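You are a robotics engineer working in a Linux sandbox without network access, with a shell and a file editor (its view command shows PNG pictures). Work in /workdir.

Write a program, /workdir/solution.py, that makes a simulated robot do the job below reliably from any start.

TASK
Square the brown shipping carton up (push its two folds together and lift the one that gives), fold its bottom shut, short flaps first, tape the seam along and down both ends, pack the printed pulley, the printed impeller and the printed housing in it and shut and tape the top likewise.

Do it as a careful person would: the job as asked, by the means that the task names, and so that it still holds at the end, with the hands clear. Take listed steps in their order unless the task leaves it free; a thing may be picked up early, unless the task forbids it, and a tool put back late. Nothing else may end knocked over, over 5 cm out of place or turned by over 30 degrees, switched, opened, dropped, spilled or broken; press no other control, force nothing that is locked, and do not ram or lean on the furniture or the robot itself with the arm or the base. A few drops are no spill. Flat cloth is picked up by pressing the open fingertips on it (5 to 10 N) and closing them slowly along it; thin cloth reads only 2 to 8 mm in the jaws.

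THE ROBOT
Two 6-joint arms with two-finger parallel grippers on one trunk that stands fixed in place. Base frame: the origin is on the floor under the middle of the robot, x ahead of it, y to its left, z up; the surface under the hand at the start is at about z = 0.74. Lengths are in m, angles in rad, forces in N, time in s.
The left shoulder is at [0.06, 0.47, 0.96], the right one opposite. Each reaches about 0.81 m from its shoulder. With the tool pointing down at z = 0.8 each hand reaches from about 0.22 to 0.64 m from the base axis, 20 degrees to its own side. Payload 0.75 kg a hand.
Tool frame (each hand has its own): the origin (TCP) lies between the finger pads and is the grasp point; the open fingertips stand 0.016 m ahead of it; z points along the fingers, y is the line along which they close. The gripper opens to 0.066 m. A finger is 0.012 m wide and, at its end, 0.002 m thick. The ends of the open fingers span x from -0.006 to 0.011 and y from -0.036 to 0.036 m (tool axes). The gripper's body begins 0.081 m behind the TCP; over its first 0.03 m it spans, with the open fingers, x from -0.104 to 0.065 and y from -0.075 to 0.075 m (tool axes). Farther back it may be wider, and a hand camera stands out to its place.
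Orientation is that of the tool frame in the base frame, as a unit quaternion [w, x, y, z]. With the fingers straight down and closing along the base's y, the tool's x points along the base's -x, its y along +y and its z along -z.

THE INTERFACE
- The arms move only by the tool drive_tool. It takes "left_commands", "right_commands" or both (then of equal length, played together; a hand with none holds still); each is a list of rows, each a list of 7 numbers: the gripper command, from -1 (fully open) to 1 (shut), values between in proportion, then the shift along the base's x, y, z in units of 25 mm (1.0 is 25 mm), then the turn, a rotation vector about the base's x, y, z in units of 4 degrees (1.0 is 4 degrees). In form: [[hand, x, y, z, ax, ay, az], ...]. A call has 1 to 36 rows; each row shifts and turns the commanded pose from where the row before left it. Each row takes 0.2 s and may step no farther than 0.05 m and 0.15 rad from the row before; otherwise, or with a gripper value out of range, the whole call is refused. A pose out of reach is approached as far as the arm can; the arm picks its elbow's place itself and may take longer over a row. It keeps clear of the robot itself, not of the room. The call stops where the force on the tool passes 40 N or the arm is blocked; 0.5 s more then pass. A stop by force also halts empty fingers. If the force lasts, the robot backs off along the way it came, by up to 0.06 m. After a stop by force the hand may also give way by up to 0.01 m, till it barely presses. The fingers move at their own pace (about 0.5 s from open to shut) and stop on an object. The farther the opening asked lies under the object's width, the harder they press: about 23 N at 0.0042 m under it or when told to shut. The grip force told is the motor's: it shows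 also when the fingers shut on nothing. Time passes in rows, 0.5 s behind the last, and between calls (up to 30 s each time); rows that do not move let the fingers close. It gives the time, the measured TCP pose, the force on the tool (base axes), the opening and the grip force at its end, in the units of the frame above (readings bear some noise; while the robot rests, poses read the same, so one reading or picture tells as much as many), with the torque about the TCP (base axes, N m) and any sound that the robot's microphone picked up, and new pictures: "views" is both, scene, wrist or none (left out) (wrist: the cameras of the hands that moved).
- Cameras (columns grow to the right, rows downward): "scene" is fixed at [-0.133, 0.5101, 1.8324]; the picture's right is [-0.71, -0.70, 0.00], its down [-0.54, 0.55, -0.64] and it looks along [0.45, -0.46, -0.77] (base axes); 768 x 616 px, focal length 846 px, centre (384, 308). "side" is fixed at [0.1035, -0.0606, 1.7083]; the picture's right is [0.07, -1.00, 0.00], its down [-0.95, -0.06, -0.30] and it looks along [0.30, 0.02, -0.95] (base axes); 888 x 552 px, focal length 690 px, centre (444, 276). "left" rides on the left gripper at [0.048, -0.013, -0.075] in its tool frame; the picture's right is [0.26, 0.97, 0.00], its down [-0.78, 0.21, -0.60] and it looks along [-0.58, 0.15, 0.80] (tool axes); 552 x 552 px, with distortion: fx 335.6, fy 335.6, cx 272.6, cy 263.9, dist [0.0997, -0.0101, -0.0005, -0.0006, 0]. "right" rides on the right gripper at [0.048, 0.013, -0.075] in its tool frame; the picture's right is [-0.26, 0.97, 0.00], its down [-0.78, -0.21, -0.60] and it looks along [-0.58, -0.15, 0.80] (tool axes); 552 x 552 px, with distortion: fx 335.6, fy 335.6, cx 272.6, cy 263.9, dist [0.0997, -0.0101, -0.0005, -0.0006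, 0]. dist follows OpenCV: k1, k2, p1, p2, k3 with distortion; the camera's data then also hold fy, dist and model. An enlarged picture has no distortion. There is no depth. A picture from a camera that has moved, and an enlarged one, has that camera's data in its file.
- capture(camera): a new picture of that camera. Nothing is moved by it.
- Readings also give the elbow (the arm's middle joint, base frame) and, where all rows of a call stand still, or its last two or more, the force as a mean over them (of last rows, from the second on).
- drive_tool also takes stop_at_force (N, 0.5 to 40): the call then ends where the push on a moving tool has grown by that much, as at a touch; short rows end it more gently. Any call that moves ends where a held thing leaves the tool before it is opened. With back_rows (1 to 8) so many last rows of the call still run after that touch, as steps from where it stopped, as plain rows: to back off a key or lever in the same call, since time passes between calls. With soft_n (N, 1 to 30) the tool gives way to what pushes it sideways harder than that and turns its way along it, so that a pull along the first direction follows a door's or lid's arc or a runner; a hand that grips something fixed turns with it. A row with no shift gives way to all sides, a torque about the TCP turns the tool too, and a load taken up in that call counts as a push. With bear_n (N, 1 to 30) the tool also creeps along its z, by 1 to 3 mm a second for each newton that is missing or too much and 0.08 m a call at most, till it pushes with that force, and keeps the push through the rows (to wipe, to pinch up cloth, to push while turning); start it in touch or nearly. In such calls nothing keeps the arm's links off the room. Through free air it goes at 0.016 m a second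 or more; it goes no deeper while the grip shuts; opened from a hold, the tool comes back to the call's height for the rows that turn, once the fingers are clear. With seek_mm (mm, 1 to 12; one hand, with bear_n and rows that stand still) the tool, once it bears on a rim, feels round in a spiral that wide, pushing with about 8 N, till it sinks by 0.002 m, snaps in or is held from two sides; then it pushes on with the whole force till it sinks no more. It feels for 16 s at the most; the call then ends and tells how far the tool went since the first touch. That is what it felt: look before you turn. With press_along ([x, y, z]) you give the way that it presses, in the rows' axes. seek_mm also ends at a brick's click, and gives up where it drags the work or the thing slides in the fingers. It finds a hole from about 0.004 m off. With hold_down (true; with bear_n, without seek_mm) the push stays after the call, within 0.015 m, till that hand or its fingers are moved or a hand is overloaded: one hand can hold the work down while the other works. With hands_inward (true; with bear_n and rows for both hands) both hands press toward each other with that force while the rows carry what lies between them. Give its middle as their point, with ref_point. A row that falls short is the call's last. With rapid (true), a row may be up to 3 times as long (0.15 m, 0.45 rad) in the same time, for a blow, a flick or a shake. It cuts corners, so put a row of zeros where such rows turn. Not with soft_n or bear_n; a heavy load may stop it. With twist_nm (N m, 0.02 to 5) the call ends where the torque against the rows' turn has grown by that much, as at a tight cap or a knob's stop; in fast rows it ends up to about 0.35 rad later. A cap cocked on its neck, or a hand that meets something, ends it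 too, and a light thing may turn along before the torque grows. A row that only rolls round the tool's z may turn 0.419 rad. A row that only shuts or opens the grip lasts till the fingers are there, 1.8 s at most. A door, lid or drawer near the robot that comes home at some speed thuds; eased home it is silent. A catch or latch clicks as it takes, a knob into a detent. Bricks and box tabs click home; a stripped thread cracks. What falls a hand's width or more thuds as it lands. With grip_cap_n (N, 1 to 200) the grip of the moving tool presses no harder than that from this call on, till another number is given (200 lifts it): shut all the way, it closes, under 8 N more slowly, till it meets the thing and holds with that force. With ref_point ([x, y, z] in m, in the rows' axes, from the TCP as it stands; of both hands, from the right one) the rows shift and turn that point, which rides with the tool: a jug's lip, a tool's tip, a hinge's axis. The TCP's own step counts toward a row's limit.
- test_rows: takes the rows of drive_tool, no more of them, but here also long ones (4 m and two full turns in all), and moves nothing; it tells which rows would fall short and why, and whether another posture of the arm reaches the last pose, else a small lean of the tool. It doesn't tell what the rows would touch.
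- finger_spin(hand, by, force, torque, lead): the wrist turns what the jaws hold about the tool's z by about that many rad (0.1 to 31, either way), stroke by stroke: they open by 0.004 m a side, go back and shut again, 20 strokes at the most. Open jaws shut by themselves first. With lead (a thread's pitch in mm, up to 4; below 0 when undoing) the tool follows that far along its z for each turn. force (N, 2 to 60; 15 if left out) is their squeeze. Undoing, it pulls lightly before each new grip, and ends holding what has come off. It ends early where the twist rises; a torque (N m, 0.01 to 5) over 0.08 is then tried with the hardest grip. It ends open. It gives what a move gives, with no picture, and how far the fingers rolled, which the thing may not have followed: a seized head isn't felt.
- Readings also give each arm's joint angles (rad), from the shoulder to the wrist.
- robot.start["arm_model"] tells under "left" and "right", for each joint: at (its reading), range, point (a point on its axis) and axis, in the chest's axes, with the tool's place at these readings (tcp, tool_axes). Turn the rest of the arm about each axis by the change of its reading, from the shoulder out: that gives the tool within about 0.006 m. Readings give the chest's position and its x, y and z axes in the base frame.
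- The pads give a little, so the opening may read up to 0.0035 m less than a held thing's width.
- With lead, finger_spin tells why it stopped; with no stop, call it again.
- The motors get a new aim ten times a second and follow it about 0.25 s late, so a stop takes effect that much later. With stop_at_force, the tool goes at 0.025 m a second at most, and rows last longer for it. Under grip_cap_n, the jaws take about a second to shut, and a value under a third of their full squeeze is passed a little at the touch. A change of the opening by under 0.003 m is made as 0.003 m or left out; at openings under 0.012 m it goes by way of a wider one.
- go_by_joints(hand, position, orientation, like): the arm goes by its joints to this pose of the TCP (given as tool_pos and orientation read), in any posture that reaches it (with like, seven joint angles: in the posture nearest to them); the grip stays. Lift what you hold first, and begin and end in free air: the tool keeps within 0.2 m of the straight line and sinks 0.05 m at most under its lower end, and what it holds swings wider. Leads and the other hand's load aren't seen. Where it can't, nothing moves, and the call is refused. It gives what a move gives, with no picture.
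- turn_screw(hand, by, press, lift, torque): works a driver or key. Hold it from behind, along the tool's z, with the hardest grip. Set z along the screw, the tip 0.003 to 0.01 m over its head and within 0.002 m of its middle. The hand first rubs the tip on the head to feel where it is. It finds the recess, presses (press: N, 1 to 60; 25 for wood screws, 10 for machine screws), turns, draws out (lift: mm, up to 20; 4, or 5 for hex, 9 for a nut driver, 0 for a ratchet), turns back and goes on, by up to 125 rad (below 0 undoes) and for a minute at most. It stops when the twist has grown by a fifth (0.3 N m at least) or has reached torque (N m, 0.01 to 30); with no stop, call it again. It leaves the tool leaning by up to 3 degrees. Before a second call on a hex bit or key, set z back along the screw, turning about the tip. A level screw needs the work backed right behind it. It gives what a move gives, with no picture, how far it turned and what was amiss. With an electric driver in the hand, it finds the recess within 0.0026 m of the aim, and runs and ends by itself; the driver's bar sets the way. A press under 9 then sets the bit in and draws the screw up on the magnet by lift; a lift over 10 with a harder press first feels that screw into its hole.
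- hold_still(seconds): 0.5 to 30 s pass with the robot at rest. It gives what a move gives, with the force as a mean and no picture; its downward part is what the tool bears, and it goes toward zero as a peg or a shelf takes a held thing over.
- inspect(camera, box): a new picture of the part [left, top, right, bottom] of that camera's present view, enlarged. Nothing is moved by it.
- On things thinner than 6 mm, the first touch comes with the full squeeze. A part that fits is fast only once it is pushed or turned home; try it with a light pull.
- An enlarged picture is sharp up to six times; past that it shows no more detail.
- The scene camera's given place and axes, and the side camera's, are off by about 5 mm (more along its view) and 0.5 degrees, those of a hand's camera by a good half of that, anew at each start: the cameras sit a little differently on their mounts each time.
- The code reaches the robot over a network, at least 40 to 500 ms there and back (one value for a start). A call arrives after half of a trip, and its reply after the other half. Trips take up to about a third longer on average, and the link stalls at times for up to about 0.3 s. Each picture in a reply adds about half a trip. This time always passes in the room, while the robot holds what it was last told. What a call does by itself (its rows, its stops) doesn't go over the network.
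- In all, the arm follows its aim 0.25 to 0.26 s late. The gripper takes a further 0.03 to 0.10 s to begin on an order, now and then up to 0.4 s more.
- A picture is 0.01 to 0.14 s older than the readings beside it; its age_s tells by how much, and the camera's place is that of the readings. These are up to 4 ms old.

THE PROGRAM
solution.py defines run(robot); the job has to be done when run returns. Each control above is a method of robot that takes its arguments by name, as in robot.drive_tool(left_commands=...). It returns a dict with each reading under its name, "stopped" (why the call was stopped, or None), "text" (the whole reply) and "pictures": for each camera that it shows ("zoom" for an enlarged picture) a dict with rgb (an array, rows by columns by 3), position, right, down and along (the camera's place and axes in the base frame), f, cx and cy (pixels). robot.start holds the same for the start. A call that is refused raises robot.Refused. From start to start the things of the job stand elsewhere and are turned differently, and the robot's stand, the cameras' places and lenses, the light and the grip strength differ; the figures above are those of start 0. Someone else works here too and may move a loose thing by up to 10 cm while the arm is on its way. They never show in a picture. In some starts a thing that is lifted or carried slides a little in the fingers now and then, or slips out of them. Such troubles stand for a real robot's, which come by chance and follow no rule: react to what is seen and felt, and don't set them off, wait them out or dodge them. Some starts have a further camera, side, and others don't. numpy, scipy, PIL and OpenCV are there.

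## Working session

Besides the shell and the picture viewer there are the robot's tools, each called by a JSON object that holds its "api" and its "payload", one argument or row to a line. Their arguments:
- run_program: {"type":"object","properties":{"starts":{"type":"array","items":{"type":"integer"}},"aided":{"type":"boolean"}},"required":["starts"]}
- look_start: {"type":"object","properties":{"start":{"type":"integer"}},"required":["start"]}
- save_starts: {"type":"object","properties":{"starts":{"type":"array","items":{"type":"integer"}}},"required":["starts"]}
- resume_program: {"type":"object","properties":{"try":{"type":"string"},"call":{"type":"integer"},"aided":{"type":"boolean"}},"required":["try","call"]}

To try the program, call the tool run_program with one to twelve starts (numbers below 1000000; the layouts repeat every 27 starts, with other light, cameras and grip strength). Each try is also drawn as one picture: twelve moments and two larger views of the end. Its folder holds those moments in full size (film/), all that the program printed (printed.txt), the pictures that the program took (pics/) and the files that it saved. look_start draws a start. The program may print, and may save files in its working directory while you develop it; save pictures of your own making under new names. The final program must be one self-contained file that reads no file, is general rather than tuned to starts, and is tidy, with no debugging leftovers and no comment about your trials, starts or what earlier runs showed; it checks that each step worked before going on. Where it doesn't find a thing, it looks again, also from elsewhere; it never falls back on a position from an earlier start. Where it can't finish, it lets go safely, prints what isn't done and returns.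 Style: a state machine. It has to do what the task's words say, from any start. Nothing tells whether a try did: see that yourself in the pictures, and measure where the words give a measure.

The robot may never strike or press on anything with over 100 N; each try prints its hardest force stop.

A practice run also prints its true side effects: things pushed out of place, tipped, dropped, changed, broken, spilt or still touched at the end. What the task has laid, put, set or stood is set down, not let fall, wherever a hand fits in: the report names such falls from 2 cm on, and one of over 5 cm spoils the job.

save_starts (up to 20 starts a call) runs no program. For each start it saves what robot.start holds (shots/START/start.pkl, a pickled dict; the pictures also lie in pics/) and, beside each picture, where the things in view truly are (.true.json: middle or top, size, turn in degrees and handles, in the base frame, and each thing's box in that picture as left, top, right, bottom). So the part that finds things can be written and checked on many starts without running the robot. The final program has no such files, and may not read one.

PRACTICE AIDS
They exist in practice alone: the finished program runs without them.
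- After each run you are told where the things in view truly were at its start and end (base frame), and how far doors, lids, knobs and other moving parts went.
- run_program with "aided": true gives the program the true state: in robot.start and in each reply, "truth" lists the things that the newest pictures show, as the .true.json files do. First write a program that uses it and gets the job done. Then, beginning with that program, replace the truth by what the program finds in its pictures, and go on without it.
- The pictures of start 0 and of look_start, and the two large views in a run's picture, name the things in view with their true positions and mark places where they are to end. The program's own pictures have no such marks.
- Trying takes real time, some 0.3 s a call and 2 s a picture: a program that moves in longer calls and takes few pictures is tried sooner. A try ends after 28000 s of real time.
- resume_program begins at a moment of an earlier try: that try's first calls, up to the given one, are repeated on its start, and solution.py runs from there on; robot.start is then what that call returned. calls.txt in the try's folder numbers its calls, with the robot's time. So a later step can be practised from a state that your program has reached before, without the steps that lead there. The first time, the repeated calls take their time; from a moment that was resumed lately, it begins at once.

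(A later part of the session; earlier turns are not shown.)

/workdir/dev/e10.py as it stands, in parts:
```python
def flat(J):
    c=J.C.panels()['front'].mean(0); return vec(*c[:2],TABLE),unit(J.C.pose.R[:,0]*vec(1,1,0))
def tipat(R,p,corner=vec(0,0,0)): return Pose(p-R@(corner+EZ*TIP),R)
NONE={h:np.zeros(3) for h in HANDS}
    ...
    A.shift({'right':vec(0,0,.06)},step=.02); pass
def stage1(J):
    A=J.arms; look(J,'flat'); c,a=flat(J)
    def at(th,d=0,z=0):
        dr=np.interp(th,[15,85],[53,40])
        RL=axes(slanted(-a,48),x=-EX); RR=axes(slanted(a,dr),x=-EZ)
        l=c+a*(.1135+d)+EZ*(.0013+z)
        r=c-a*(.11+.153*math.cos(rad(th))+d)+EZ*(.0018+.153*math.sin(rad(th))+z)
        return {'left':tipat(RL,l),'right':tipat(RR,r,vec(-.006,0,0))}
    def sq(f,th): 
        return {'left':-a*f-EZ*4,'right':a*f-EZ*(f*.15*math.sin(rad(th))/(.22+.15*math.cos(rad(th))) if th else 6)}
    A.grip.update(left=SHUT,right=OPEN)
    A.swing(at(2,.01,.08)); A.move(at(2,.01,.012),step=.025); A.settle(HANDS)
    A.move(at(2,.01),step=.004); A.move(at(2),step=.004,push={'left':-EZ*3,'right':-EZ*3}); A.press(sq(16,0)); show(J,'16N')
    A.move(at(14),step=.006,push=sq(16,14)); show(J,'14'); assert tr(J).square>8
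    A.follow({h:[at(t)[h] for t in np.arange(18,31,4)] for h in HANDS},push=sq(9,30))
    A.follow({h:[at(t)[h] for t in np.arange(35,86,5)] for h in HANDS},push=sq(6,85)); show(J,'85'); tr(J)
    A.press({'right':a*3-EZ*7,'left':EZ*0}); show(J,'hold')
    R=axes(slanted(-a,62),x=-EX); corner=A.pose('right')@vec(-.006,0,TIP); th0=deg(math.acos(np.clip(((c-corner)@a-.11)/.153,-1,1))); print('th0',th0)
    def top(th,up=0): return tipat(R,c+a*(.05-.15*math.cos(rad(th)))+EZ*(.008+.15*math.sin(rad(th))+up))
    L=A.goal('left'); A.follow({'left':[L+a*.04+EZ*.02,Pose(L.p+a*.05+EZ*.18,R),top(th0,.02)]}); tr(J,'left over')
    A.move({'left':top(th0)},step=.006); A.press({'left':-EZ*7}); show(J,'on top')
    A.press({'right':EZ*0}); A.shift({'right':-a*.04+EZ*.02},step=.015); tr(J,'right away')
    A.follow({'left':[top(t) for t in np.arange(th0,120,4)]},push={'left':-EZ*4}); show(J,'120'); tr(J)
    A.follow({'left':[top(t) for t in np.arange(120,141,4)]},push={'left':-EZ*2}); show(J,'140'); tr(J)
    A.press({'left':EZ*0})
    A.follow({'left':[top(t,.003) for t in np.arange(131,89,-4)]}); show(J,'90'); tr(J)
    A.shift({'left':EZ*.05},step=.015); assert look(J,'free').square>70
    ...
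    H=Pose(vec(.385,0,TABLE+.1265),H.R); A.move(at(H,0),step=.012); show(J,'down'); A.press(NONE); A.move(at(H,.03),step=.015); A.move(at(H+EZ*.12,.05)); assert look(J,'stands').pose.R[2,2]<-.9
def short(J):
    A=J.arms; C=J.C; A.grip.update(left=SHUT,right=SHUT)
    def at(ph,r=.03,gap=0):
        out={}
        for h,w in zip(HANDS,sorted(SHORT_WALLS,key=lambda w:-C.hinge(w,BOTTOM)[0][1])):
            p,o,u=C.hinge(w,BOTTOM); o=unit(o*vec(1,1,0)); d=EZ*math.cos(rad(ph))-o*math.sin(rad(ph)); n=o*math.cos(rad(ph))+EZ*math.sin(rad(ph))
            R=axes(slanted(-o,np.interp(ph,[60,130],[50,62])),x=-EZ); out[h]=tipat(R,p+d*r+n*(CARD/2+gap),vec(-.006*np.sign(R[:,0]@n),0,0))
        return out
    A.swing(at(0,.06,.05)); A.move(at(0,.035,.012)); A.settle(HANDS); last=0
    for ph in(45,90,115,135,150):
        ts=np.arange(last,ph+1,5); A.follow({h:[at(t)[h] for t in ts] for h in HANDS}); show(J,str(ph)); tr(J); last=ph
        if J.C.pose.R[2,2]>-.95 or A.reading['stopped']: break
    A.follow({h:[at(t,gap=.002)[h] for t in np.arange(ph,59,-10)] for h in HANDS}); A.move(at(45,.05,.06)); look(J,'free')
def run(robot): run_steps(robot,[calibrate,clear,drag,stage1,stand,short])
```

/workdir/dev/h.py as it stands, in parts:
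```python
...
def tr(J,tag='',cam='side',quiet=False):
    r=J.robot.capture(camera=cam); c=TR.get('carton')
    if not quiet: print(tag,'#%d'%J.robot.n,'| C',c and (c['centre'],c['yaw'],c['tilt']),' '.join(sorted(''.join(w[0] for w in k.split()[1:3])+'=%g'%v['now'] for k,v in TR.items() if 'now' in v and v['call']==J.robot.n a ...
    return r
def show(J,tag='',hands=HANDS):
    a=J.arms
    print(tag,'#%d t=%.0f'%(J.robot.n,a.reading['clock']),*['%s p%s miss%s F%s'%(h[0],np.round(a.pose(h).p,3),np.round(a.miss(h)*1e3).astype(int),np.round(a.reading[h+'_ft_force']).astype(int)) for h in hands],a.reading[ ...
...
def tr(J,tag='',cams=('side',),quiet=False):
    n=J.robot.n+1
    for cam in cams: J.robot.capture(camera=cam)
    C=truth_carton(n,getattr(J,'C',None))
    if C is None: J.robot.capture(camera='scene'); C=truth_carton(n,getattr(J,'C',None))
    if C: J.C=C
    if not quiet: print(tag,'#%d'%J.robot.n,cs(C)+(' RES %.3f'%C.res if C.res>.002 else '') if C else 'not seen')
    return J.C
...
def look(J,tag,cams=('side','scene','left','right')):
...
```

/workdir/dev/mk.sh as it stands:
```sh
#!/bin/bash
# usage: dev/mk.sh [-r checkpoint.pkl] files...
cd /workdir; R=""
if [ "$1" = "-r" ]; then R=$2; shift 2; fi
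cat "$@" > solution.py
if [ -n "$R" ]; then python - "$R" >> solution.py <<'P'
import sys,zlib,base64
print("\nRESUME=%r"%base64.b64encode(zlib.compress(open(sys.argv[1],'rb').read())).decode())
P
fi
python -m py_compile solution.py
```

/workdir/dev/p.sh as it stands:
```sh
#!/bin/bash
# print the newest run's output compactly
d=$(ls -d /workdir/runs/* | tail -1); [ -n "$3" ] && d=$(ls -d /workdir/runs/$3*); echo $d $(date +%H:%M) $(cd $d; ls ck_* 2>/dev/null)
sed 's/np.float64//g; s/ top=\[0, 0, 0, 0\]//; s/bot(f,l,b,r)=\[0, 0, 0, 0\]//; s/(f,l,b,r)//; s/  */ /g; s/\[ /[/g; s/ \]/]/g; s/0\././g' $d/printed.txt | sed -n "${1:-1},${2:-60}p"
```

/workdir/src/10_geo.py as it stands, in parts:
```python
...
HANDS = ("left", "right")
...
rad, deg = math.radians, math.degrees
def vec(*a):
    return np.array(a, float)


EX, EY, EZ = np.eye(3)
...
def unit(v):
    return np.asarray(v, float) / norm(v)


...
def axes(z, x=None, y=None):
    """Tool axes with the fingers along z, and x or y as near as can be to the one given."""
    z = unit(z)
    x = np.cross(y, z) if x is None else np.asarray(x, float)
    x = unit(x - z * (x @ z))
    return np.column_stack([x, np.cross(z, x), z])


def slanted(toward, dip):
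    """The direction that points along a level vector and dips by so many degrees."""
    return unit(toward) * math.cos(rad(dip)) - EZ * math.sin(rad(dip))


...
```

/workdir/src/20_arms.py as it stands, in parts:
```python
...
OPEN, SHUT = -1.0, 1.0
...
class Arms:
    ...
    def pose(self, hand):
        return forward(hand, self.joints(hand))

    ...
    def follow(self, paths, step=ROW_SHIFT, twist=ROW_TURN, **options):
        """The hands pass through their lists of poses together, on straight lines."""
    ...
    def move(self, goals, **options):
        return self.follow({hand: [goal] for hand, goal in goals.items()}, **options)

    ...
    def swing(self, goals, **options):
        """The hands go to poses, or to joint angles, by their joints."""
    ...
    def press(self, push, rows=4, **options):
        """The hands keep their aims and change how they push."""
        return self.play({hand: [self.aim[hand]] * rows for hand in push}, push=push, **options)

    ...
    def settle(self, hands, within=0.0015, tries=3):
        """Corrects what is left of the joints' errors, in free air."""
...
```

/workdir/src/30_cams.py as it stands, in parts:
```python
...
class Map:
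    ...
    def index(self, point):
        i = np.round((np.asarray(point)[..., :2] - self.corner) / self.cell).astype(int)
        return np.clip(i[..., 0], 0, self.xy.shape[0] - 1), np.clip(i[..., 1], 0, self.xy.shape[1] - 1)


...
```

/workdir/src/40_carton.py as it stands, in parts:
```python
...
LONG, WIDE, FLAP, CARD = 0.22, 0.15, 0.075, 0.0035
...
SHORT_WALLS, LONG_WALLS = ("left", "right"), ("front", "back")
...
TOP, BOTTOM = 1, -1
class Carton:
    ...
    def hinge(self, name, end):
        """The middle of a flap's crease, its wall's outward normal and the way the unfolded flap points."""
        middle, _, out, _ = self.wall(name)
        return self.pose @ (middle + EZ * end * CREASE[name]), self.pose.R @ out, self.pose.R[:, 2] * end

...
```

{"api": "resume_program", "payload": {
  "try": "016_start15",
  "call": 9,
  "aided": true
}}

```text
start 15: the program ran to its end; ended at 136 s after 73 calls; force stops 0; side effects: none; picture: runs/025_start15/film.png
truly, at the start (base frame, m): brown shipping carton middle [0.37, -0.095, 0.742], turned -90.0 degrees; printed pulley middle [0.282, 0.121, 0.755], turned -2.0 degrees; brown shipping carton inside top [0.325, -0.095, 0.818], turned -90.0 degrees; printed impeller middle [0.585, 0.117, 0.754], turned 124.0 degrees; printed housing middle [0.429, 0.256, 0.757], turned -140.0 degrees; brown shipping carton left wall middle [0.37, -0.06, 0.748], turned to 2.0 degrees (shut 90.0, open 0.0); brown shipping carton left bottom flap middle [0.285, -0.06, 0.748], turned to 0.0 degrees (shut 90.0, open 0.0); brown shipping carton front bottom flap middle [0.281, -0.095, 0.742], turned to 0.0 degrees (shut 90.0, open 0.0); brown shipping carton back wall middle [0.37, -0.245, 0.751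], turned to 178.0 degrees (shut 90.0, open 0.0); brown shipping carton back bottom flap middle [0.281, -0.245, 0.751], turned to 0.0 degrees (shut 90.0, open 0.0); brown shipping carton left top flap middle [0.455, -0.06, 0.748], turned to 0.0 degrees (shut 90.0, open 0.0); brown shipping carton front top flap middle [0.459, -0.095, 0.742], turned to 0.0 degrees (shut 90.0, open 0.0); brown shipping carton right wall middle [0.37, -0.28, 0.744], turned to 2.0 degrees (shut 90.0, open 0.0); brown shipping carton back top flap middle [0.459, -0.245, 0.751], turned to 0.0 degrees (shut 90.0, open 0.0); brown shipping carton right bottom flap middle [0.285, -0.28, 0.744], turned to -0.0 degrees (shut 90.0, open 0.0); brown shipping carton right top flap middle [0.455, -0.28, 0.744], turned to -0.0 degrees (shut 90.0, open 0.0)
truly, at the end (base frame, m): brown shipping carton middle [0.385, 0.109, 0.742], turned -87.0 degrees; printed pulley middle [0.308, 0.424, 0.755], turned 60.0 degrees; brown shipping carton inside top [0.341, 0.107, 0.818], turned -87.0 degrees; printed impeller middle [0.585, 0.117, 0.754], turned 124.0 degrees; printed housing middle [0.324, 0.523, 0.757], turned 180.0 degrees; brown shipping carton left wall middle [0.383, 0.159, 0.79], turned to 36.2 degrees (shut 90.0, open 0.0); brown shipping carton left bottom flap middle [0.298, 0.155, 0.79], turned to 0.0 degrees (shut 90.0, open 0.0); brown shipping carton left top flap middle [0.468, 0.163, 0.79], turned to 0.0 degrees (shut 90.0, open 0.0); red scrap tray middle [0.49, 0.38, 0.754], turned -90.0 degrees; blue tape gun middle [0.424, -0.485, 0.769], turned 8.0 degrees; brown shipping carton right bottom flap middle [0.309, -0.067, 0.786], turned to -0.0 degrees (shut 90.0, open 0.0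); brown shipping carton right wall middle [0.393, -0.063, 0.786], turned to 36.2 degrees (shut 90.0, open 0.0); brown shipping carton back bottom flap middle [0.302, -0.016, 0.834], turned to 0.0 degrees (shut 90.0, open 0.0); brown shipping carton back wall middle [0.391, -0.012, 0.834], turned to 143.8 degrees (shut 90.0, open 0.0); brown shipping carton front bottom flap middle [0.297, 0.105, 0.742], turned to 0.1 degrees (shut 90.0, open 0.0); thumb nut middle [0.424, 0.587, 0.834], turned -90.0 degrees
truly, parts that move: brown shipping carton left wall turns from 90 (shut) to 0 (open) degrees: 2 at the start, 2 to 90.1 on the way, 36.2 at the end; brown shipping carton left bottom flap turns from 90 (shut) to 0 (open) degrees: 0 at the start, 0 to 0 on the way, 0 at the end; brown shipping carton front bottom flap turns from 90 (shut) to 0 (open) degrees: 0 at the start, 0 to 0.1 on the way, 0.1 at the end; brown shipping carton back wall turns from 90 (shut) to 0 (open) degrees: 178 at the start, 89.9 to 178 on the way, 143.8 at the end; brown shipping carton back bottom flap turns from 90 (shut) to 0 (open) degrees: 0 at the start, 0 to 0 on the way, 0 at the end; brown shipping carton left top flap turns from 90 (shut) to 0 (open) degrees: 0 at the start, 0 to 0 on the way, 0 at the end; brown shipping carton front top flap turns from 90 (shut) to 0 (open) degrees: 0 at the start, 0 to 0.4 on the way, 0.4 at the end; brown shipping carton right wall turns from 90 (shut) to 0 (open) degrees: 2 at the start, 2 to 90.1 on the way, 36.2 at the end
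 0, 0, 0] top=[0, 0, 0, 0]
at #20 t=44 l p[0.282 0.121 0.76 ] miss[ 0  0 -2] F[ 0 -1  2] 
gap 0.05
at #31 t=60 l p[0.43  0.255 0.764] miss[ 1 -1  2] F[ 3 -1  3] 
gap 0.0389
flat #48 C[ 0.39  -0.04   0.746] x[0. 1. 0.] z[ 1. -0.  0.] sq=2 bot(f,l,b,r)=[0, 0, 0, 0] top=[0, 0, 0, 0]
16N #56 t=103 l p[0.387 0.151 0.752] miss[-4 -8 -1] F[-6 21  7] r p[ 0.392 -0.241  0.756] miss[ 3  1 -1] F[  0 -20   8] 
14 #57 t=105 l p[0.388 0.151 0.753] miss[-3 -9  0] F[-4 20  6] r p[ 0.39  -0.235  0.79 ] miss[1 3 2] F[  5 -17  -4] 
 #58 C[ 0.391 -0.038  0.763] x[0. 1. 0.] z[ 1. -0. -0.] sq=15 bot(f,l,b,r)=[0, 0, 0, 0] top=[0, 0, 0, 0]
85 #60 t=109 l p[0.387 0.151 0.753] miss[-4 -9 -1] F[-4  6  4] r p[ 0.39  -0.098  0.902] miss[0 6 2] F[-4 -7  4] 
 #61 C[0.39  0.032 0.82 ] x[0.01 1.   0.01] z[ 1.   -0.01 -0.  ] sq=90 bot(f,l,b,r)=[0, 0, 0, 0] top=[0, 0, 0, 0]
hold #62 t=111 l p[0.388 0.151 0.753] miss[-3 -9  0] F[ 1 -2  0] r p[ 0.391 -0.098  0.901] miss[1 7 1] F[2 0 8] 
th0 87.47971317388085
left over #64 C[0.388 0.048 0.788] x[-0.05  1.    0.  ] z[ 1.    0.05 -0.  ] sq=36 bot(f,l,b,r)=[0, 0, 0, 0] top=[0, 0, 0, 0]
on top #66 t=117 l p[0.388 0.09  0.899] miss[ -3   4 -13] F[ 2 -2  3] r p[ 0.389 -0.1    0.894] miss[-1  4 -6] F[1 0 2] 
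right away #69 C[0.388 0.048 0.788] x[-0.05  1.    0.  ] z[ 1.    0.05 -0.  ] sq=36 bot(f,l,b,r)=[0, 0, 0, 0] top=[0, 0, 0, 0]
120 #70 t=123 l p[0.389 0.168 0.886] miss[-1  2 -6] F[ 8 -8 -2] r p[ 0.387 -0.144  0.918] miss[-3  0 -2] F[ 6  4 -3] 
 #71 C[0.388 0.048 0.788] x[-0.05  1.    0.  ] z[ 1.    0.05 -0.  ] sq=36 bot(f,l,b,r)=[0, 0, 0, 0] top=[0, 0, 0, 0]
140 #72 t=125 l p[0.39  0.207 0.854] miss[-1 -1 -5] F[ 1 -2  4] r p[ 0.387 -0.144  0.918] miss[-3  0 -2] F[ 6  4 -3] 
 #73 C[0.388 0.048 0.788] x[-0.05  1.    0.  ] z[ 1.    0.05 -0.  ] sq=36 bot(f,l,b,r)=[0, 0, 0, 0] top=[0, 0, 0, 0]
90 #75 t=130 l p[0.392 0.096 0.913] miss[ 2  0 -2] F[-8  8  0] r p[ 0.387 -0.145  0.919] miss[-3 -1 -1] F[ 5  3 -3] 
 #76 C[0.388 0.048 0.788] x[-0.05  1.    0.  ] z[ 1.    0.05 -0.  ] sq=36 bot(f,l,b,r)=[0, 0, 0, 0] top=[0, 0, 0, 0]
free #82 C[0.388 0.048 0.788] x[-0.05  1.    0.  ] z[1.   0.05 0.  ] sq=36 bot(f,l,b,r)=[0, 0, 0, 0] top=[0, 0, 0, 0]
Traceback (most recent call last):
  File "solution.py", line 594, in run_steps
    s(J); ck(J,s.__name__)
    ~^^^
  File "solution.py", line 696, in stage1
    A.shift({'left':EZ*.05},step=.015); assert look(J,'free').square>70
                                               ^^^^^^^^^^^^^^^^^^^^^^^^
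AssertionError
```

```bash
cd /workdir && sed -n '/^def stage2/,/^def stand/p' runs/023_start15/solution.py | head -40; dev/p.sh 1 30 023 | cut -c1-200; echo; sed -n '/^def run/,$p' runs/010_start15/solution.py | cut -c1-220 | head -50; cat runs/010_start15/printed.txt | cut -c1-220 | tail -22
```

```text
def stage2(J):
    A=J.arms; c,a=flat(J); th0=J.C.square
    RL=axes(slanted(-a,48),x=-EX); L=tipat(RL,c+a*.1135+EZ*.0013)
    def at(th,back=0,up=0):
        dip=np.interp(th,[30,80],[55,74]); R=axes(slanted(a,dip),x=-EX); s=np.sign(R[2,1])
        corner=c-a*(.11+.15*math.cos(rad(th))+.003)+EZ*(.007+.15*math.sin(rad(th)))
        inset=.066/math.sin(rad(dip)) if th<=dip else .066*(math.sin(rad(dip))+math.cos(rad(dip))/math.tan(rad(th)))
        return tipat(R,corner+a*(inset-back)+EZ*up,vec(0,.033*s,0))
    A.swing({'left':L+a*.015+EZ*.06,'right':at(th0,.03,.06)}); A.move({'left':L+a*.015+EZ*.003,'right':at(th0,.03,.004)},step=.02)
    A.move({'left':L,'right':at(th0)},step=.008); show(J,'at'); tr(J)
    A.follow({'right':[at(t) for t in np.arange(th0,81,4)],'left':[L]},push={'right':a*3-EZ*3,'left':-EZ*3}); show(J,'80'); assert tr(J).square>50
    A.press({'right':a*2-EZ*8,'left':EZ*0}); A.shift({'left':a*.13+EZ*.08}); tr(J,'left away')
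    A.follow({'right':[at(t) for t in np.arange(84,137,4)]},push={'right':-EZ*6}); show(J,'135'); tr(J)
    A.press({'right':EZ*0})
    A.follow({'right':[at(t,0,.002) for t in np.arange(131,89,-4)]}); show(J,'90'); tr(J)
    A.shift({'right':EZ*.06-a*.03},step=.015); assert look(J,'free').square>70
def stand(J):
/workdir/runs/023_start15 16:49 ck_066_stage1.pkl
flat #39 C[.392 -.041 .746] x[.04 1. .] z[1. -.04 .] sq=2 
16N #46 t=88 l p[.395 .15 .753] miss[-5 -7 -1] F[-1 17 3] r p[.388 -.242 .756] miss[3 2 0] F[-1 -19 8] 
14 #47 t=90 l p[.395 .15 .753] miss[-5 -8 0] F[-2 17 1] r p[.386 -.237 .79] miss[1 2 2] F[7 -16 -5] 
 #48 C[.393 -.04 .763] x[.04 1. .] z[1. -.04 -.] sq=15 
30 #49 t=92 l p[.395 .15 .753] miss[-5 -8 0] F[-8 12 4] r p[.387 -.22 .831] miss[1 4 4] F[-2 -10 -3] 
 #50 C[.394 -.031 .783] x[.04 1. .] z[1. -.04 .] sq=32 
50 #51 t=94 l p[.395 .15 .752] miss[-5 -8 -1] F[-2 8 6] r p[.388 -.185 .871] miss[1 5 5] F[0 -8 -2] 
 #52 C[.393 -.013 .804] x[.04 1. .] z[1. -.04 .] sq=53 
70 #53 t=96 l p[.395 .15 .752] miss[-5 -8 -1] F[-3 9 6] r p[.387 -.137 .895] miss[-2 8 3] F[-4 -8 6] 
 #54 C[.393 .012 .817] x[.05 1. .01] z[1. -.05 -.] sq=75 
85 #55 t=98 l p[.395 .15 .753] miss[-4 -8 -1] F[-3 8 6] r p[.387 -.096 .903] miss[-3 10 3] F[-4 -6 4] 
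 #56 C[.392 .032 .82] x[.06 1. .01] z[1. -.06 .] sq=92 
back #58 C[.396 -.033 .787] x[.01 1. .] z[1. -.01 .] sq=36 
free #66 C[.396 -.035 .785] x[.01 1. .] z[1. -.01 -.] sq=34 
at #69 t=116 l p[.399 .154 .753] miss[2 2 0] F[-8 8 8] r p[.398 -.168 .824] miss[3 -1 -2] F[-7 -5 2] 
 #70 C[.396 -.033 .785] x[. 1. .] z[1. -. -.] sq=34 
80 #71 t=119 l p[.4 .153 .753] miss[4 2 0] F[-6 8 12] r p[.408 -.093 .919] miss[12 -8 20] F[-12 -26 18] 
 #72 C[.402 .009 .838] x[-.03 .97 -.22] z[1. .02 -.02] sq=54 top=[1, 0, 0, 0]
left away #75 C[.39 .042 .824] x[-.03 .97 -.24] z[1. .03 -.] sq=33 top=[1, 0, 0, 0]
135 #76 t=126 l p[.397 .282 .833] miss[0 1 0] F[0 0 0] r p[.414 .016 .91] miss[0 0 0] F[3 3 5] stopped in row 14 (right hand): the force on the tool passed its limit at 41 N (the readings are from aft
 #77 C[.408 .123 .831] x[-.03 .98 -.17] z[1. .03 -.] sq=56 top=[1, 0, 0, 0]
90 #79 t=131 l p[.397 .282 .833] miss[0 1 0] F[0 1 -1] r p[.397 -.049 .916] miss[1 7 11] F[9 11 -1] 
 #80 C[.401 .089 .785] x[.04 1. .] z[1. -.04 .] sq=33 bot=[1, 0, 0, 0] top=[1, 0, 0, 0]
free #87 C[.401 .089 .785] x[.04 1. .] z[1. -.04 .] sq=33 bot=[1, 0, 0, 0] top=[1, 0, 0, 0]
Traceback (most recent call last):
 File "solution.py", line 594, in run_steps
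 s(J); ck(J,s.__name__)
 ~^^^
 File "solution.py", line 695, in stage2
 A.shift({'right':EZ*.06-a*.03},step=.015); assert look(J,'free').square>70

def run(robot):
    b=Bot(robot); b.grip={'left':-1,'right':-1}
    T=tr(b,'begin'); c=V(*T['carton']['centre']); x=c[0]; py=c[1]-.11; yl=c[1]+.11
    RL=tilted(-90,42); RR=lambda e:tilted(90,e,x=[-1,0,0])
    b.move(left=tip((x-.005,yl+.02,.76),RL),right=fing((x,-.36,.90),RR(60),-1))
    b.move(left=tip((x-.005,yl,.74),RL),right=fing((x,-.35,.79),RR(60),-1))
    def pose(a,sq,dz):
        e=60+20*min(1,(a-20)/55)
        return fing((x,py-.152*math.cos(rad(a))+sq,.743+.152*math.sin(rad(a))+dz),RR(e),-1)
    def arc(a0,a1,s0,s1,d0,d1): b.path({'right':[pose(a0+(a1-a0)*t,s0+(s1-s0)*t,d0+(d1-d0)*t) for t in np.linspace(0,1,9)[1:]]})
    arc(22,50,0,.012,-.012,-.018); tr(b,50); b.show('right')
    arc(50,80,.012,.012,-.018,-.03); tr(b,80); b.show('right'); b.show('left')
    b.move(left=tip((x,yl+.25,.9),RL))
    T=tr(b,'left away')
    arc(80,92,.012,.012,-.03,-.03); tr(b,92); b.show('right')
    arc(92,130,.012,.012,-.03,-.03); tr(b,125); b.show('right')
    arc(130,70,.012,0,-.03,-.02); tr(b,'back')
    b.move(right=(b.cmd['right'][0]+V(0,-.12,.05),RR(70)),step=.01); tr(b,'rel')
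begin | C ([0.376, -0.092, 0.742], -87.0, 0) bw=150.4 lw=29.6 rw=29.6
50 | C ([0.377, -0.086, 0.742], -87.0, 0) bw=132 lw=48 rw=48
 right t=43.1 p [ 0.3747 -0.2667  0.8666] err mm [-1.3 -5.9 -1.1] deg [-1.8  1.   0.1] F [-2.2 -2.2 -3.9] gap 0.0659
80 | C ([0.384, -0.085, 0.747], -84.0, 3) bw=98.7 lw=81.3 rw=81.3
 right t=45.8 p [ 0.381  -0.1819  0.9128] err mm [ 5.   3.8 28.4] deg [ 1.7 -2.   1.3] F [-11.5 -15.8  23.4] gap 0.0667
 left t=45.8 p [0.3773 0.0344 0.7525] err mm [6.3 4.5 1.8] deg [-0.2 -0.2  1. ] F [-4.4 10.7  7.2] gap 0.0659
left away | C ([0.388, -0.073, 0.742], -85.0, 0) bw=100.8 lw=79.2 rw=79.2
92 | C ([0.388, -0.072, 0.742], -85.0, 0) bw=88.7 lw=91.3 rw=91.3
 right t=51.3 p [ 0.3804 -0.1518  0.9076] err mm [ 4.4  2.2 21. ] deg [ 0.6 -1.1 -0.3] F [-6.4 -7.3 17.3] gap 0.0662
125 | C ([0.397, -0.084, 0.742], -86.0, 0) bw=45 lw=135 rw=135
 right t=53.9 p [ 0.3822 -0.0668  0.8649] err mm [ 6.2 -5.2 13.8] deg [-1.3 -0.5  0.2] F [ -8.6 -11.6  12.2] gap 0.0659
back | C ([0.385, -0.151, 0.742], -84.0, 0) bw=78.4 lw=101.6 rw=101.6
rel | C ([0.385, -0.152, 0.742], -85.0, 0) bw=101.1 fb=0.8 lw=78.9 rw=78.9
```

```bash
cd /workdir && ls runs/025_start15/ck* && python - <<'P'
s=open('dev/e10.py').read()
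a=s.index('def stage1'); b=s.index('def stand')
s=s[:a]+'''def stage1(J):
    A=J.arms; look(J,'flat'); c,a=flat(J)
    def tips(th,d=0,z=0):
        lean=min(th,82); lift=rad(th-lean); B=c-a*.11+EZ*z
        return B+a*(.22*math.cos(lift)+.0035+d)+EZ*(.0013+.22*math.sin(lift)), B-a*(.153*math.cos(rad(lean))+d)+EZ*(.0018+.153*math.sin(rad(lean)))
    def at(th,d=0,z=0):
        l,r=tips(th,d,z)
        RL=axes(slanted(-a,np.interp(th,[82,100],[47,20])),x=-EX); RR=axes(slanted(a,np.interp(th,[15,85,135],[53,40,25])),x=-EZ)
        return {'left':tipat(RL,l),'right':tipat(RR,r,vec(-.006,0,0))}
    def go(t0,t1,f,step=4):
        ts=np.linspace(t0,t1,math.ceil(abs(t1-t0)/step)+1)[1:]; l,r=tips(t1); u=unit(l-r)
        A.follow({h:[at(t)[h] for t in ts] for h in HANDS},push={'left':-u*f if t1>82 else -a*f-EZ*4,'right':u*f})
    A.grip.update(left=SHUT,right=OPEN)
    A.swing(at(2,.01,.08)); A.move(at(2,.01,.012),step=.025); A.settle(HANDS)
    A.move(at(2,.01),step=.004); A.move(at(2),step=.004,push={'left':-EZ*3,'right':-EZ*3}); A.press({'left':-a*16-EZ*4,'right':a*16-EZ*6}); show(J,'16N')
    go(2,14,16,2); show(J,'14')
    go(14,30,9); go(30,80,6); show(J,'80'); assert tr(J).square>60
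    for t0,t1,f in((80,96,7),(96,112,7),(112,135,8),(135,110,4),(110,84,1)):
        go(t0,t1,f); show(J,str(t1)); tr(J)
    A.press(NONE); A.move(at(82,.03,.03),step=.015); assert look(J,'free').square>70
'''+s[b:]
open('dev/e10.py','w').write(s)
P
dev/mk.sh -r runs/025_start15/ck_*_drag.pkl src/*.py dev/h.py dev/e10.py
```

```text
runs/025_start15/ck_037_clear.pkl
runs/025_start15/ck_043_drag.pkl
```

{"api": "resume_program", "payload": {
  "try": "025_start15",
  "call": 43,
  "aided": true
}}

```text
start 15: the program ran to its end; ended at 176 s after 73 calls; force stops 0; side effects: none; picture: runs/026_start15/film.png
truly, at the start (base frame, m): brown shipping carton middle [0.37, -0.095, 0.742], turned -90.0 degrees; printed pulley middle [0.282, 0.121, 0.755], turned -2.0 degrees; brown shipping carton inside top [0.325, -0.095, 0.818], turned -90.0 degrees; printed impeller middle [0.585, 0.117, 0.754], turned 124.0 degrees; printed housing middle [0.429, 0.256, 0.757], turned -140.0 degrees; brown shipping carton left wall middle [0.37, -0.06, 0.748], turned to 2.0 degrees (shut 90.0, open 0.0); brown shipping carton left bottom flap middle [0.285, -0.06, 0.748], turned to 0.0 degrees (shut 90.0, open 0.0); brown shipping carton front bottom flap middle [0.281, -0.095, 0.742], turned to 0.0 degrees (shut 90.0, open 0.0); brown shipping carton back wall middle [0.37, -0.245, 0.751], turned to 178.0 degrees (shut 90.0, open 0.0); brown shipping carton back bottom flap middle [0.281, -0.245, 0.751], turned to 0.0 degrees (shut 90.0, open 0.0); brown shipping carton left top flap middle [0.455, -0.06, 0.748], turned to 0.0 degrees (shut 90.0, open 0.0); brown shipping carton front top flap middle [0.459, -0.095, 0.742], turned to 0.0 degrees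 (shut 90.0, open 0.0); brown shipping carton right wall middle [0.37, -0.28, 0.744], turned to 2.0 degrees (shut 90.0, open 0.0); brown shipping carton back top flap middle [0.459, -0.245, 0.751], turned to 0.0 degrees (shut 90.0, open 0.0); brown shipping carton right bottom flap middle [0.285, -0.28, 0.744], turned to -0.0 degrees (shut 90.0, open 0.0); brown shipping carton right top flap middle [0.455, -0.28, 0.744], turned to -0.0 degrees (shut 90.0, open 0.0)
truly, at the end (base frame, m): brown shipping carton middle [0.302, 0.013, 0.866], turned -50.0 degrees; printed pulley middle [0.308, 0.424, 0.755], turned 60.0 degrees; brown shipping carton inside top [0.36, 0.063, 0.911], turned -50.0 degrees; printed impeller middle [0.585, 0.117, 0.754], turned 124.0 degrees; printed housing middle [0.324, 0.523, 0.757], turned 180.0 degrees; brown shipping carton left bottom flap middle [0.305, 0.114, 0.951], turned to 1.3 degrees (shut 90.0, open 0.0); brown shipping carton left wall middle [0.305, 0.115, 0.866], turned to 60.6 degrees (shut 90.0, open 0.0); brown shipping carton right bottom flap middle [0.447, -0.053, 0.951], turned to 6.2 degrees (shut 90.0, open 0.0); brown shipping carton back bottom flap middle [0.452, 0.045, 0.955], turned to -1.4 degrees (shut 90.0, open 0.0); brown shipping carton front bottom flap middle [0.301, 0.013, 0.955], turned to -0.9 degrees (shut 90.0, open 0.0); brown shipping carton left top flap middle [0.305, 0.115, 0.782], turned to 0.0 degrees (shut 90.0, open 0.0); brown shipping carton right wall middle [0.448, -0.057, 0.866], turned to 60.6 degrees (shut 90.0, open 0.0); brown shipping carton back wall middle [0.452, 0.044, 0.866], turned to 119.4 degrees (shut 90.0, open 0.0); red scrap tray middle [0.49, 0.38, 0.754],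 turned -90.0 degrees; blue tape gun middle [0.424, -0.485, 0.769], turned 8.0 degrees; thumb nut middle [0.424, 0.587, 0.834], turned -90.0 degrees
truly, parts that move: brown shipping carton left wall turns from 90 (shut) to 0 (open) degrees: 2 at the start, 2 to 135 on the way, 60.6 at the end; brown shipping carton left bottom flap turns from 90 (shut) to 0 (open) degrees: 0 at the start, 0 to 8.7 on the way, 1.3 at the end; brown shipping carton front bottom flap turns from 90 (shut) to 0 (open) degrees: 0 at the start, -1 to 0.6 on the way, -0.9 at the end; brown shipping carton back wall turns from 90 (shut) to 0 (open) degrees: 178 at the start, 45 to 178 on the way, 119.4 at the end; brown shipping carton back bottom flap turns from 90 (shut) to 0 (open) degrees: 0 at the start, -3.7 to 0 on the way, -1.4 at the end; brown shipping carton left top flap turns from 90 (shut) to 0 (open) degrees: 0 at the start, 0 to 0 on the way, 0 at the end; brown shipping carton front top flap turns from 90 (shut) to 0 (open) degrees: 0 at the start, -0.8 to 0.2 on the way, -0.2 at the end; brown shipping carton right wall turns from 90 (shut) to 0 (open) degrees: 2 at the start, 2 to 135 on the way, 60.6 at the end
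] miss[-2  6  2] F[ 0 -2 -4] 
 #68 C[0.382 0.016 0.868] x[0.01 0.89 0.46] z[ 1.   -0.01 -0.01] sq=113 bot(f,l,b,r)=[1, 0, 0, 0] top=[0, 0, 0, 0]
84 #69 t=120 l p[0.392 0.158 0.76 ] miss[ 2 -2  0] F[-6  3  3] r p[ 0.391 -0.111  0.898] miss[ 1  1 -1] F[ 0  0 -7] 
 #70 C[0.385 0.028 0.818] x[ 0.03  1.   -0.  ] z[ 1.   -0.03 -0.  ] sq=84 bot(f,l,b,r)=[1, 0, 0, 0] top=[0, 0, 0, 0]
free #77 C[0.385 0.024 0.817] x[0.03 1.   0.  ] z[ 1.   -0.03 -0.  ] sq=80 bot(f,l,b,r)=[1, 0, 0, 0] top=[0, 0, 0, 0]
clamped #81 t=135 l p[0.391 0.154 0.821] miss[ 3  1 -4] F[-2 13  2] r p[ 0.383 -0.105  0.823] miss[ 3  1 -2] F[ -6 -14   6] 
 #82 C[0.386 0.029 0.817] x[0.03 1.   0.  ] z[ 1.   -0.03 -0.  ] sq=81 bot(f,l,b,r)=[1, 0, 0, 0] top=[0, 0, 0, 0]
rolled #85 t=142 l p[0.381 0.128 0.913] miss[-4 -2 -2] F[ 0  8 -4] r p[ 0.382 -0.13   0.911] miss[-3  0 -4] F[ 2 -8 -7] 
 #86 C[0.376 0.003 0.912] x[ 0.01  1.   -0.01] z[ 0.   -0.01 -1.  ] sq=91 bot(f,l,b,r)=[1, 0, 0, 0] top=[0, 0, 0, 0]
down #87 t=144 l p[0.383 0.127 0.868] miss[-2 -2  2] F[-6 13  9] r p[ 0.387 -0.131  0.864] miss[ 2 -1 -2] F[ -7 -15   6] 
stands #95 C[0.382 0.002 0.866] x[-0.  1. -0.] z[ 0. -0. -1.] sq=90 bot(f,l,b,r)=[1, 0, 0, 0] top=[0, 0, 0, 0]
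45 #100 t=160 l p[0.396 0.124 0.941] miss[14 15 -4] F[-8 14  1] r p[ 0.394 -0.118  0.945] miss[ 12 -13   1] F[ -8 -14   2] 
 #101 C[0.382 0.006 0.866] x[-0.01  1.    0.  ] z[-0.  0. -1.] sq=86 bot(f,l,b,r)=[1, 9, 0, 13] top=[-1, 0, 1, 0]
90 #102 t=163 l p[0.385 0.091 0.932] miss[4 3 0] F[-8  8  0] r p[ 0.384 -0.086  0.933] miss[ 2 -2  1] F[-7 -8 -2] 
 #103 C[0.374 0.009 0.866] x[-0.62  0.79  0.  ] z[-0.  0. -1.] sq=44 bot(f,l,b,r)=[-1, 2, -4, 8] top=[0, 0, 0, 0]
115 #104 t=165 l p[0.387 0.088 0.93 ] miss[ 5  0 10] F[-10  11  11] r p[ 0.384 -0.086  0.923] miss[ 2 -1  4] F[-6 -7  2] 
 #105 C[0.376 0.008 0.866] x[-0.62  0.78  0.  ] z[ 0.  0. -1.] sq=43 bot(f,l,b,r)=[-1, 3, -4, 7] top=[0, 0, 0, 0]
135 #106 t=167 l p[0.388 0.088 0.929] miss[ 6 -5 18] F[-1  2 21] r p[ 0.385 -0.085  0.923] miss[ 3  5 12] F[ 4  3 12] 
 #107 C[0.376 0.008 0.866] x[-0.62  0.78  0.  ] z[-0. -0. -1.] sq=42 bot(f,l,b,r)=[-1, 1, -4, 7] top=[-1, 0, 0, 0]
150 #108 t=169 l p[0.388 0.091 0.93 ] miss[ 7 -8 24] F[ 5 -6 17] r p[ 0.381 -0.096  0.908] miss[-1  0  3] F[4 4 1] 
 #109 C[0.376 0.003 0.867] x[-0.62  0.78 -0.01] z[-0.   -0.02 -1.  ] sq=48 bot(f,l,b,r)=[-1, 1, -3, 7] top=[-1, 0, 0, 0]
free #116 C[0.377 0.029 0.866] x[-0.65  0.76  0.  ] z[ 0.  0. -1.] sq=61 bot(f,l,b,r)=[-1, 1, -1, 6] top=[-1, 0, 0, 0]
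```

```bash
cd /workdir
dev/p.sh 1 14 | cut -c1-170; python - <<'P'
s=open('dev/e10.py').read()
a=s.index('def short'); b=s.index('def run')
s=s[:a]+'''def short(J):
    A=J.arms; C=J.C; A.grip.update(left=SHUT,right=SHUT)
    def at(ph,gap=0):
        out={}; r=np.interp(ph,[60,90,135],[.064,.052,.04])
        for h,w in zip(HANDS,sorted(SHORT_WALLS,key=lambda w:-C.hinge(w,BOTTOM)[0][1])):
            p,o,u=C.hinge(w,BOTTOM); o=unit(o*vec(1,1,0)); d=EZ*math.cos(rad(ph))-o*math.sin(rad(ph)); n=o*math.cos(rad(ph))+EZ*math.sin(rad(ph))
            R=axes(slanted(-o,np.interp(ph,[60,90,135],[28,38,59])),x=-EZ); out[h]=tipat(R,p+d*r+n*(CARD/2+gap),vec(-.006*np.sign(R[:,0]@n),0,0))
        return out
    def go(a,b):
        A.follow({h:[at(t)[h] for t in np.linspace(a,b,math.ceil(abs(b-a)/5)+1)] for h in HANDS}); show(J,str(b)); tr(J)
        assert J.C.pose.R[2,2]<-.95 and J.C.square>65 and not A.reading['stopped']
    A.swing(at(0,.05)); A.move(at(0,.012)); A.settle(HANDS)
    for a,b in((0,15),(15,30),(30,60),(60,90),(90,0),(0,115),(115,140),(140,30)): go(a,b)
    A.move(at(30,.06)); look(J,'free')
'''+s[b:]
open('dev/e10.py','w').write(s)
P
ls runs/026_start15/ck*; dev/mk.sh -r runs/026_start15/ck_*_stand.pkl src/*.py dev/h.py dev/e10.py
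```

```text
/workdir/runs/026_start15 16:55 ck_077_stage1.pkl ck_095_stand.pkl ck_116_short.pkl
flat #48 C[.39 -.04 .746] x[. 1. .] z[1. -. -.] sq=2 
16N #56 t=103 l p[.388 .151 .753] miss[-3 -9 0] F[-2 17 2] r p[.392 -.242 .756] miss[3 0 0] F[-4 -21 9] 
14 #57 t=104 l p[.388 .151 .753] miss[-3 -9 0] F[-2 17 3] r p[.388 -.237 .789] miss[-1 1 1] F[2 -17 -4] 
80 #59 t=109 l p[.387 .151 .753] miss[-3 -8 0] F[-4 4 2] r p[.39 -.111 .902] miss[0 6 3] F[-6 -7 7] 
 #60 C[.392 .024 .819] x[-. 1. .01] z[1. . -.] sq=84 
96 #61 t=111 l p[.385 .146 .806] miss[-6 -11 4] F[2 0 2] r p[.386 -.105 .901] miss[-4 8 3] F[2 0 6] 
 #62 C[.387 .025 .847] x[-.02 .97 .26] z[1. .02 .01] sq=102 bot=[1, 0, 0, 0]
112 #63 t=113 l p[.386 .124 .86] miss[-4 -10 3] F[-2 5 -6] r p[.383 -.102 .898] miss[-7 11 2] F[1 0 5] 
 #64 C[.386 .015 .874] x[-. .86 .51] z[1. .01 .] sq=119 bot=[1, 0, 0, 0]
135 #65 t=115 l p[.39 .076 .919] miss[-1 0 -4] F[-2 10 -6] r p[.388 -.11 .895] miss[-1 3 1] F[1 -8 4] 
 #66 C[.39 -.013 .903] x[.01 .62 .78] z[1. -. -.01] sq=135 bot=[1, 0, 0, 0]
110 #67 t=118 l p[.384 .131 .848] miss[-7 -7 -2] F[1 -2 3] r p[.388 -.107 .899] miss[-2 6 2] F[0 -2 -4] 
 #68 C[.382 .016 .868] x[.01 .89 .46] z[1. -.01 -.01] sq=113 bot=[1, 0, 0, 0]
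84 #69 t=120 l p[.392 .158 .76] miss[2 -2 0] F[-6 3 3] r p[.391 -.111 .898] miss[1 1 -1] F[0 0 -7] 
runs/026_start15/ck_077_stage1.pkl
runs/026_start15/ck_095_stand.pkl
runs/026_start15/ck_116_short.pkl
```

{"api": "resume_program", "payload": {
  "try": "026_start15",
  "call": 95,
  "aided": true
}}

```text
start 15: the program ran to its end; ended at 189 s after 26 calls; force stops 0; side effects: none; picture: runs/027_start15/film.png
truly, at the start (base frame, m): brown shipping carton middle [0.37, -0.095, 0.742], turned -90.0 degrees; printed pulley middle [0.282, 0.121, 0.755], turned -2.0 degrees; brown shipping carton inside top [0.325, -0.095, 0.818], turned -90.0 degrees; printed impeller middle [0.585, 0.117, 0.754], turned 124.0 degrees; printed housing middle [0.429, 0.256, 0.757], turned -140.0 degrees; brown shipping carton left wall middle [0.37, -0.06, 0.748], turned to 2.0 degrees (shut 90.0, open 0.0); brown shipping carton left bottom flap middle [0.285, -0.06, 0.748], turned to 0.0 degrees (shut 90.0, open 0.0); brown shipping carton front bottom flap middle [0.281, -0.095, 0.742], turned to 0.0 degrees (shut 90.0, open 0.0); brown shipping carton back wall middle [0.37, -0.245, 0.751], turned to 178.0 degrees (shut 90.0, open 0.0); brown shipping carton back bottom flap middle [0.281, -0.245, 0.751], turned to 0.0 degrees (shut 90.0, open 0.0); brown shipping carton left top flap middle [0.455, -0.06, 0.748], turned to 0.0 degrees (shut 90.0, open 0.0); brown shipping carton front top flap middle [0.459, -0.095, 0.742], turned to 0.0 degrees (shut 90.0, open 0.0); brown shipping carton right wall middle [0.37, -0.28, 0.744], turned to 2.0 degrees (shut 90.0, open 0.0); brown shipping carton back top flap middle [0.459, -0.245, 0.751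], turned to 0.0 degrees (shut 90.0, open 0.0); brown shipping carton right bottom flap middle [0.285, -0.28, 0.744], turned to -0.0 degrees (shut 90.0, open 0.0); brown shipping carton right top flap middle [0.455, -0.28, 0.744], turned to -0.0 degrees (shut 90.0, open 0.0)
truly, at the end (base frame, m): brown shipping carton middle [0.302, 0.009, 0.866], turned -90.0 degrees; printed pulley middle [0.308, 0.424, 0.755], turned 60.0 degrees; brown shipping carton inside top [0.379, 0.009, 0.911], turned -90.0 degrees; printed impeller middle [0.585, 0.117, 0.754], turned 124.0 degrees; printed housing middle [0.324, 0.523, 0.757], turned 180.0 degrees; brown shipping carton left bottom flap middle [0.378, 0.081, 0.925], turned to 71.6 degrees (shut 90.0, open 0.0); brown shipping carton left wall middle [0.379, 0.117, 0.866], turned to 87.5 degrees (shut 90.0, open 0.0); brown shipping carton right bottom flap middle [0.381, -0.071, 0.927], turned to 69.1 degrees (shut 90.0, open 0.0); brown shipping carton right wall middle [0.379, -0.106, 0.866], turned to 87.5 degrees (shut 90.0, open 0.0); brown shipping carton front bottom flap middle [0.301, 0.009, 0.955], turned to -1.5 degrees (shut 90.0, open 0.0); brown shipping carton left top flap middle [0.379, 0.117, 0.782], turned to 0.0 degrees (shut 90.0, open 0.0); brown shipping carton right top flap middle [0.379, -0.106, 0.782], turned to 0.0 degrees (shut 90.0, open 0.0); red scrap tray middle [0.49, 0.38, 0.754], turned -90.0 degrees; brown shipping carton back bottom flap middle [0.457, 0.003, 0.955], turned to -1.0 degrees (shut 90.0, open 0.0); blue tape gun middle [0.424, -0.485, 0.769], turned 8.0 degrees; thumb nut middle [0.424, 0.587, 0.834], turned -90.0 degrees
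truly, parts that move: brown shipping carton left wall turns from 90 (shut) to 0 (open) degrees: 2 at the start, 2 to 135 on the way, 87.5 at the end; brown shipping carton left bottom flap turns from 90 (shut) to 0 (open) degrees: 0 at the start, 0 to 133.1 on the way, 71.6 at the end; brown shipping carton front bottom flap turns from 90 (shut) to 0 (open) degrees: 0 at the start, -1.5 to 0.6 on the way, -1.5 at the end; brown shipping carton back wall turns from 90 (shut) to 0 (open) degrees: 178 at the start, 45 to 178 on the way, 92.5 at the end; brown shipping carton back bottom flap turns from 90 (shut) to 0 (open) degrees: 0 at the start, -1.5 to 0 on the way, -1 at the end; brown shipping carton left top flap turns from 90 (shut) to 0 (open) degrees: 0 at the start, 0 to 0 on the way, 0 at the end; brown shipping carton front top flap turns from 90 (shut) to 0 (open) degrees: 0 at the start, -0.7 to 1.4 on the way, 1 at the end; brown shipping carton right wall turns from 90 (shut) to 0 (open) degrees: 2 at the start, 2 to 135 on the way, 87.5 at the end
15 #100 t=159 l p[0.388 0.122 0.977] miss[ 7  7 -2] F[-8  8  1] r p[ 0.387 -0.117  0.977] miss[ 5 -5 -1] F[-7 -8  1] 
 #101 C[0.382 0.006 0.866] x[-0.  1. -0.] z[-0. -0. -1.] sq=87 bot(f,l,b,r)=[1, 8, 0, 8] top=[-1, 0, 1, 0]
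30 #102 t=161 l p[0.391 0.102 0.982] miss[ 9  7 -1] F[-8  9  2] r p[ 0.388 -0.097  0.982] miss[ 6 -6 -1] F[-7 -9  0] 
 #103 C[0.382 0.006 0.866] x[-0.  1. -0.] z[ 0. -0. -1.] sq=87 bot(f,l,b,r)=[1, 24, 0, 24] top=[-1, 0, 1, 0]
60 #104 t=163 l p[0.39  0.076 0.962] miss[8 6 1] F[-8  9  4] r p[ 0.39  -0.072  0.963] miss[ 8 -5  3] F[-6 -9  5] 
 #105 C[0.382 0.006 0.866] x[-0.01  1.   -0.  ] z[ 0. -0. -1.] sq=87 bot(f,l,b,r)=[-1, 57, 0, 54] top=[-1, 0, 2, 0]
90 #106 t=166 l p[0.387 0.067 0.94 ] miss[ 5 -4 10] F[-5  3  5] r p[ 0.384 -0.064  0.938] miss[2 3 8] F[-6 -4  4] 
 #107 C[0.38  0.006 0.866] x[0. 1. 0.] z[ 0.  0. -1.] sq=87 bot(f,l,b,r)=[-2, 81, -2, 81] top=[1, 0, 0, 0]
0 #108 t=170 l p[0.382 0.132 0.978] miss[ 0 -1 -2] F[ 8 -6 -3] r p[ 0.38  -0.127  0.979] miss[-2  1 -1] F[ 8  5 -2] 
 #109 C[0.379 0.006 0.866] x[ 0.  1. -0.] z[-0. -0. -1.] sq=87 bot(f,l,b,r)=[-2, 42, -2, 41] top=[1, 0, 0, 0]
115 #110 t=176 l p[0.382 0.075 0.915] miss[ 0 -3  2] F[-6  5  2] r p[ 0.385 -0.072  0.919] miss[3 2 6] F[-7 -6  3] 
 #111 C[0.379 0.005 0.866] x[0. 1. 0.] z[ 0.  0. -1.] sq=88 bot(f,l,b,r)=[-2, 114, -2, 106] top=[1, 0, 0, 0]
140 #112 t=178 l p[0.381 0.082 0.905] miss[-1 -8  4] F[ 3 -6  6] r p[ 0.384 -0.081  0.908] miss[2 4 7] F[2 2 6] 
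 #113 C[0.38  0.005 0.866] x[ 0.  1. -0.] z[-0. -0. -1.] sq=88 bot(f,l,b,r)=[-2, 133, -1, 130] top=[1, 0, 0, 0]
30 #114 t=184 l p[0.381 0.093 0.98 ] miss[-1 -2 -3] F[ 8 -6 -3] r p[ 0.38  -0.089  0.982] miss[-2  1 -1] F[ 8  6 -3] 
 #115 C[0.379 0.006 0.866] x[-0.  1. -0.] z[-0. -0. -1.] sq=88 bot(f,l,b,r)=[-2, 72, -1, 69] top=[1, 0, 0, 0]
free #121 C[0.379 0.006 0.866] x[-0.  1. -0.] z[-0. -0. -1.] sq=88 bot(f,l,b,r)=[-2, 72, -1, 69] top=[1, 0, 0, 0]
```

```bash
cd /workdir && dev/p.sh 1 10 | cut -c1-170
```

```text
/workdir/runs/027_start15 16:58 ck_121_short.pkl
15 #100 t=159 l p[.388 .122 .977] miss[7 7 -2] F[-8 8 1] r p[.387 -.117 .977] miss[5 -5 -1] F[-7 -8 1] 
 #101 C[.382 .006 .866] x[-. 1. -.] z[-. -. -1.] sq=87 bot=[1, 8, 0, 8] top=[-1, 0, 1, 0]
30 #102 t=161 l p[.391 .102 .982] miss[9 7 -1] F[-8 9 2] r p[.388 -.097 .982] miss[6 -6 -1] F[-7 -9 0] 
 #103 C[.382 .006 .866] x[-. 1. -.] z[. -. -1.] sq=87 bot=[1, 24, 0, 24] top=[-1, 0, 1, 0]
60 #104 t=163 l p[.39 .076 .962] miss[8 6 1] F[-8 9 4] r p[.39 -.072 .963] miss[8 -5 3] F[-6 -9 5] 
 #105 C[.382 .006 .866] x[-.01 1. -.] z[. -. -1.] sq=87 bot=[-1, 57, 0, 54] top=[-1, 0, 2, 0]
90 #106 t=166 l p[.387 .067 .94] miss[5 -4 10] F[-5 3 5] r p[.384 -.064 .938] miss[2 3 8] F[-6 -4 4] 
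 #107 C[.38 .006 .866] x[. 1. .] z[. . -1.] sq=87 bot=[-2, 81, -2, 81] top=[1, 0, 0, 0]
0 #108 t=170 l p[.382 .132 .978] miss[0 -1 -2] F[8 -6 -3] r p[.38 -.127 .979] miss[-2 1 -1] F[8 5 -2] 
 #109 C[.379 .006 .866] x[. 1. -.] z[-. -. -1.] sq=87 bot=[-2, 42, -2, 41] top=[1, 0, 0, 0]
```

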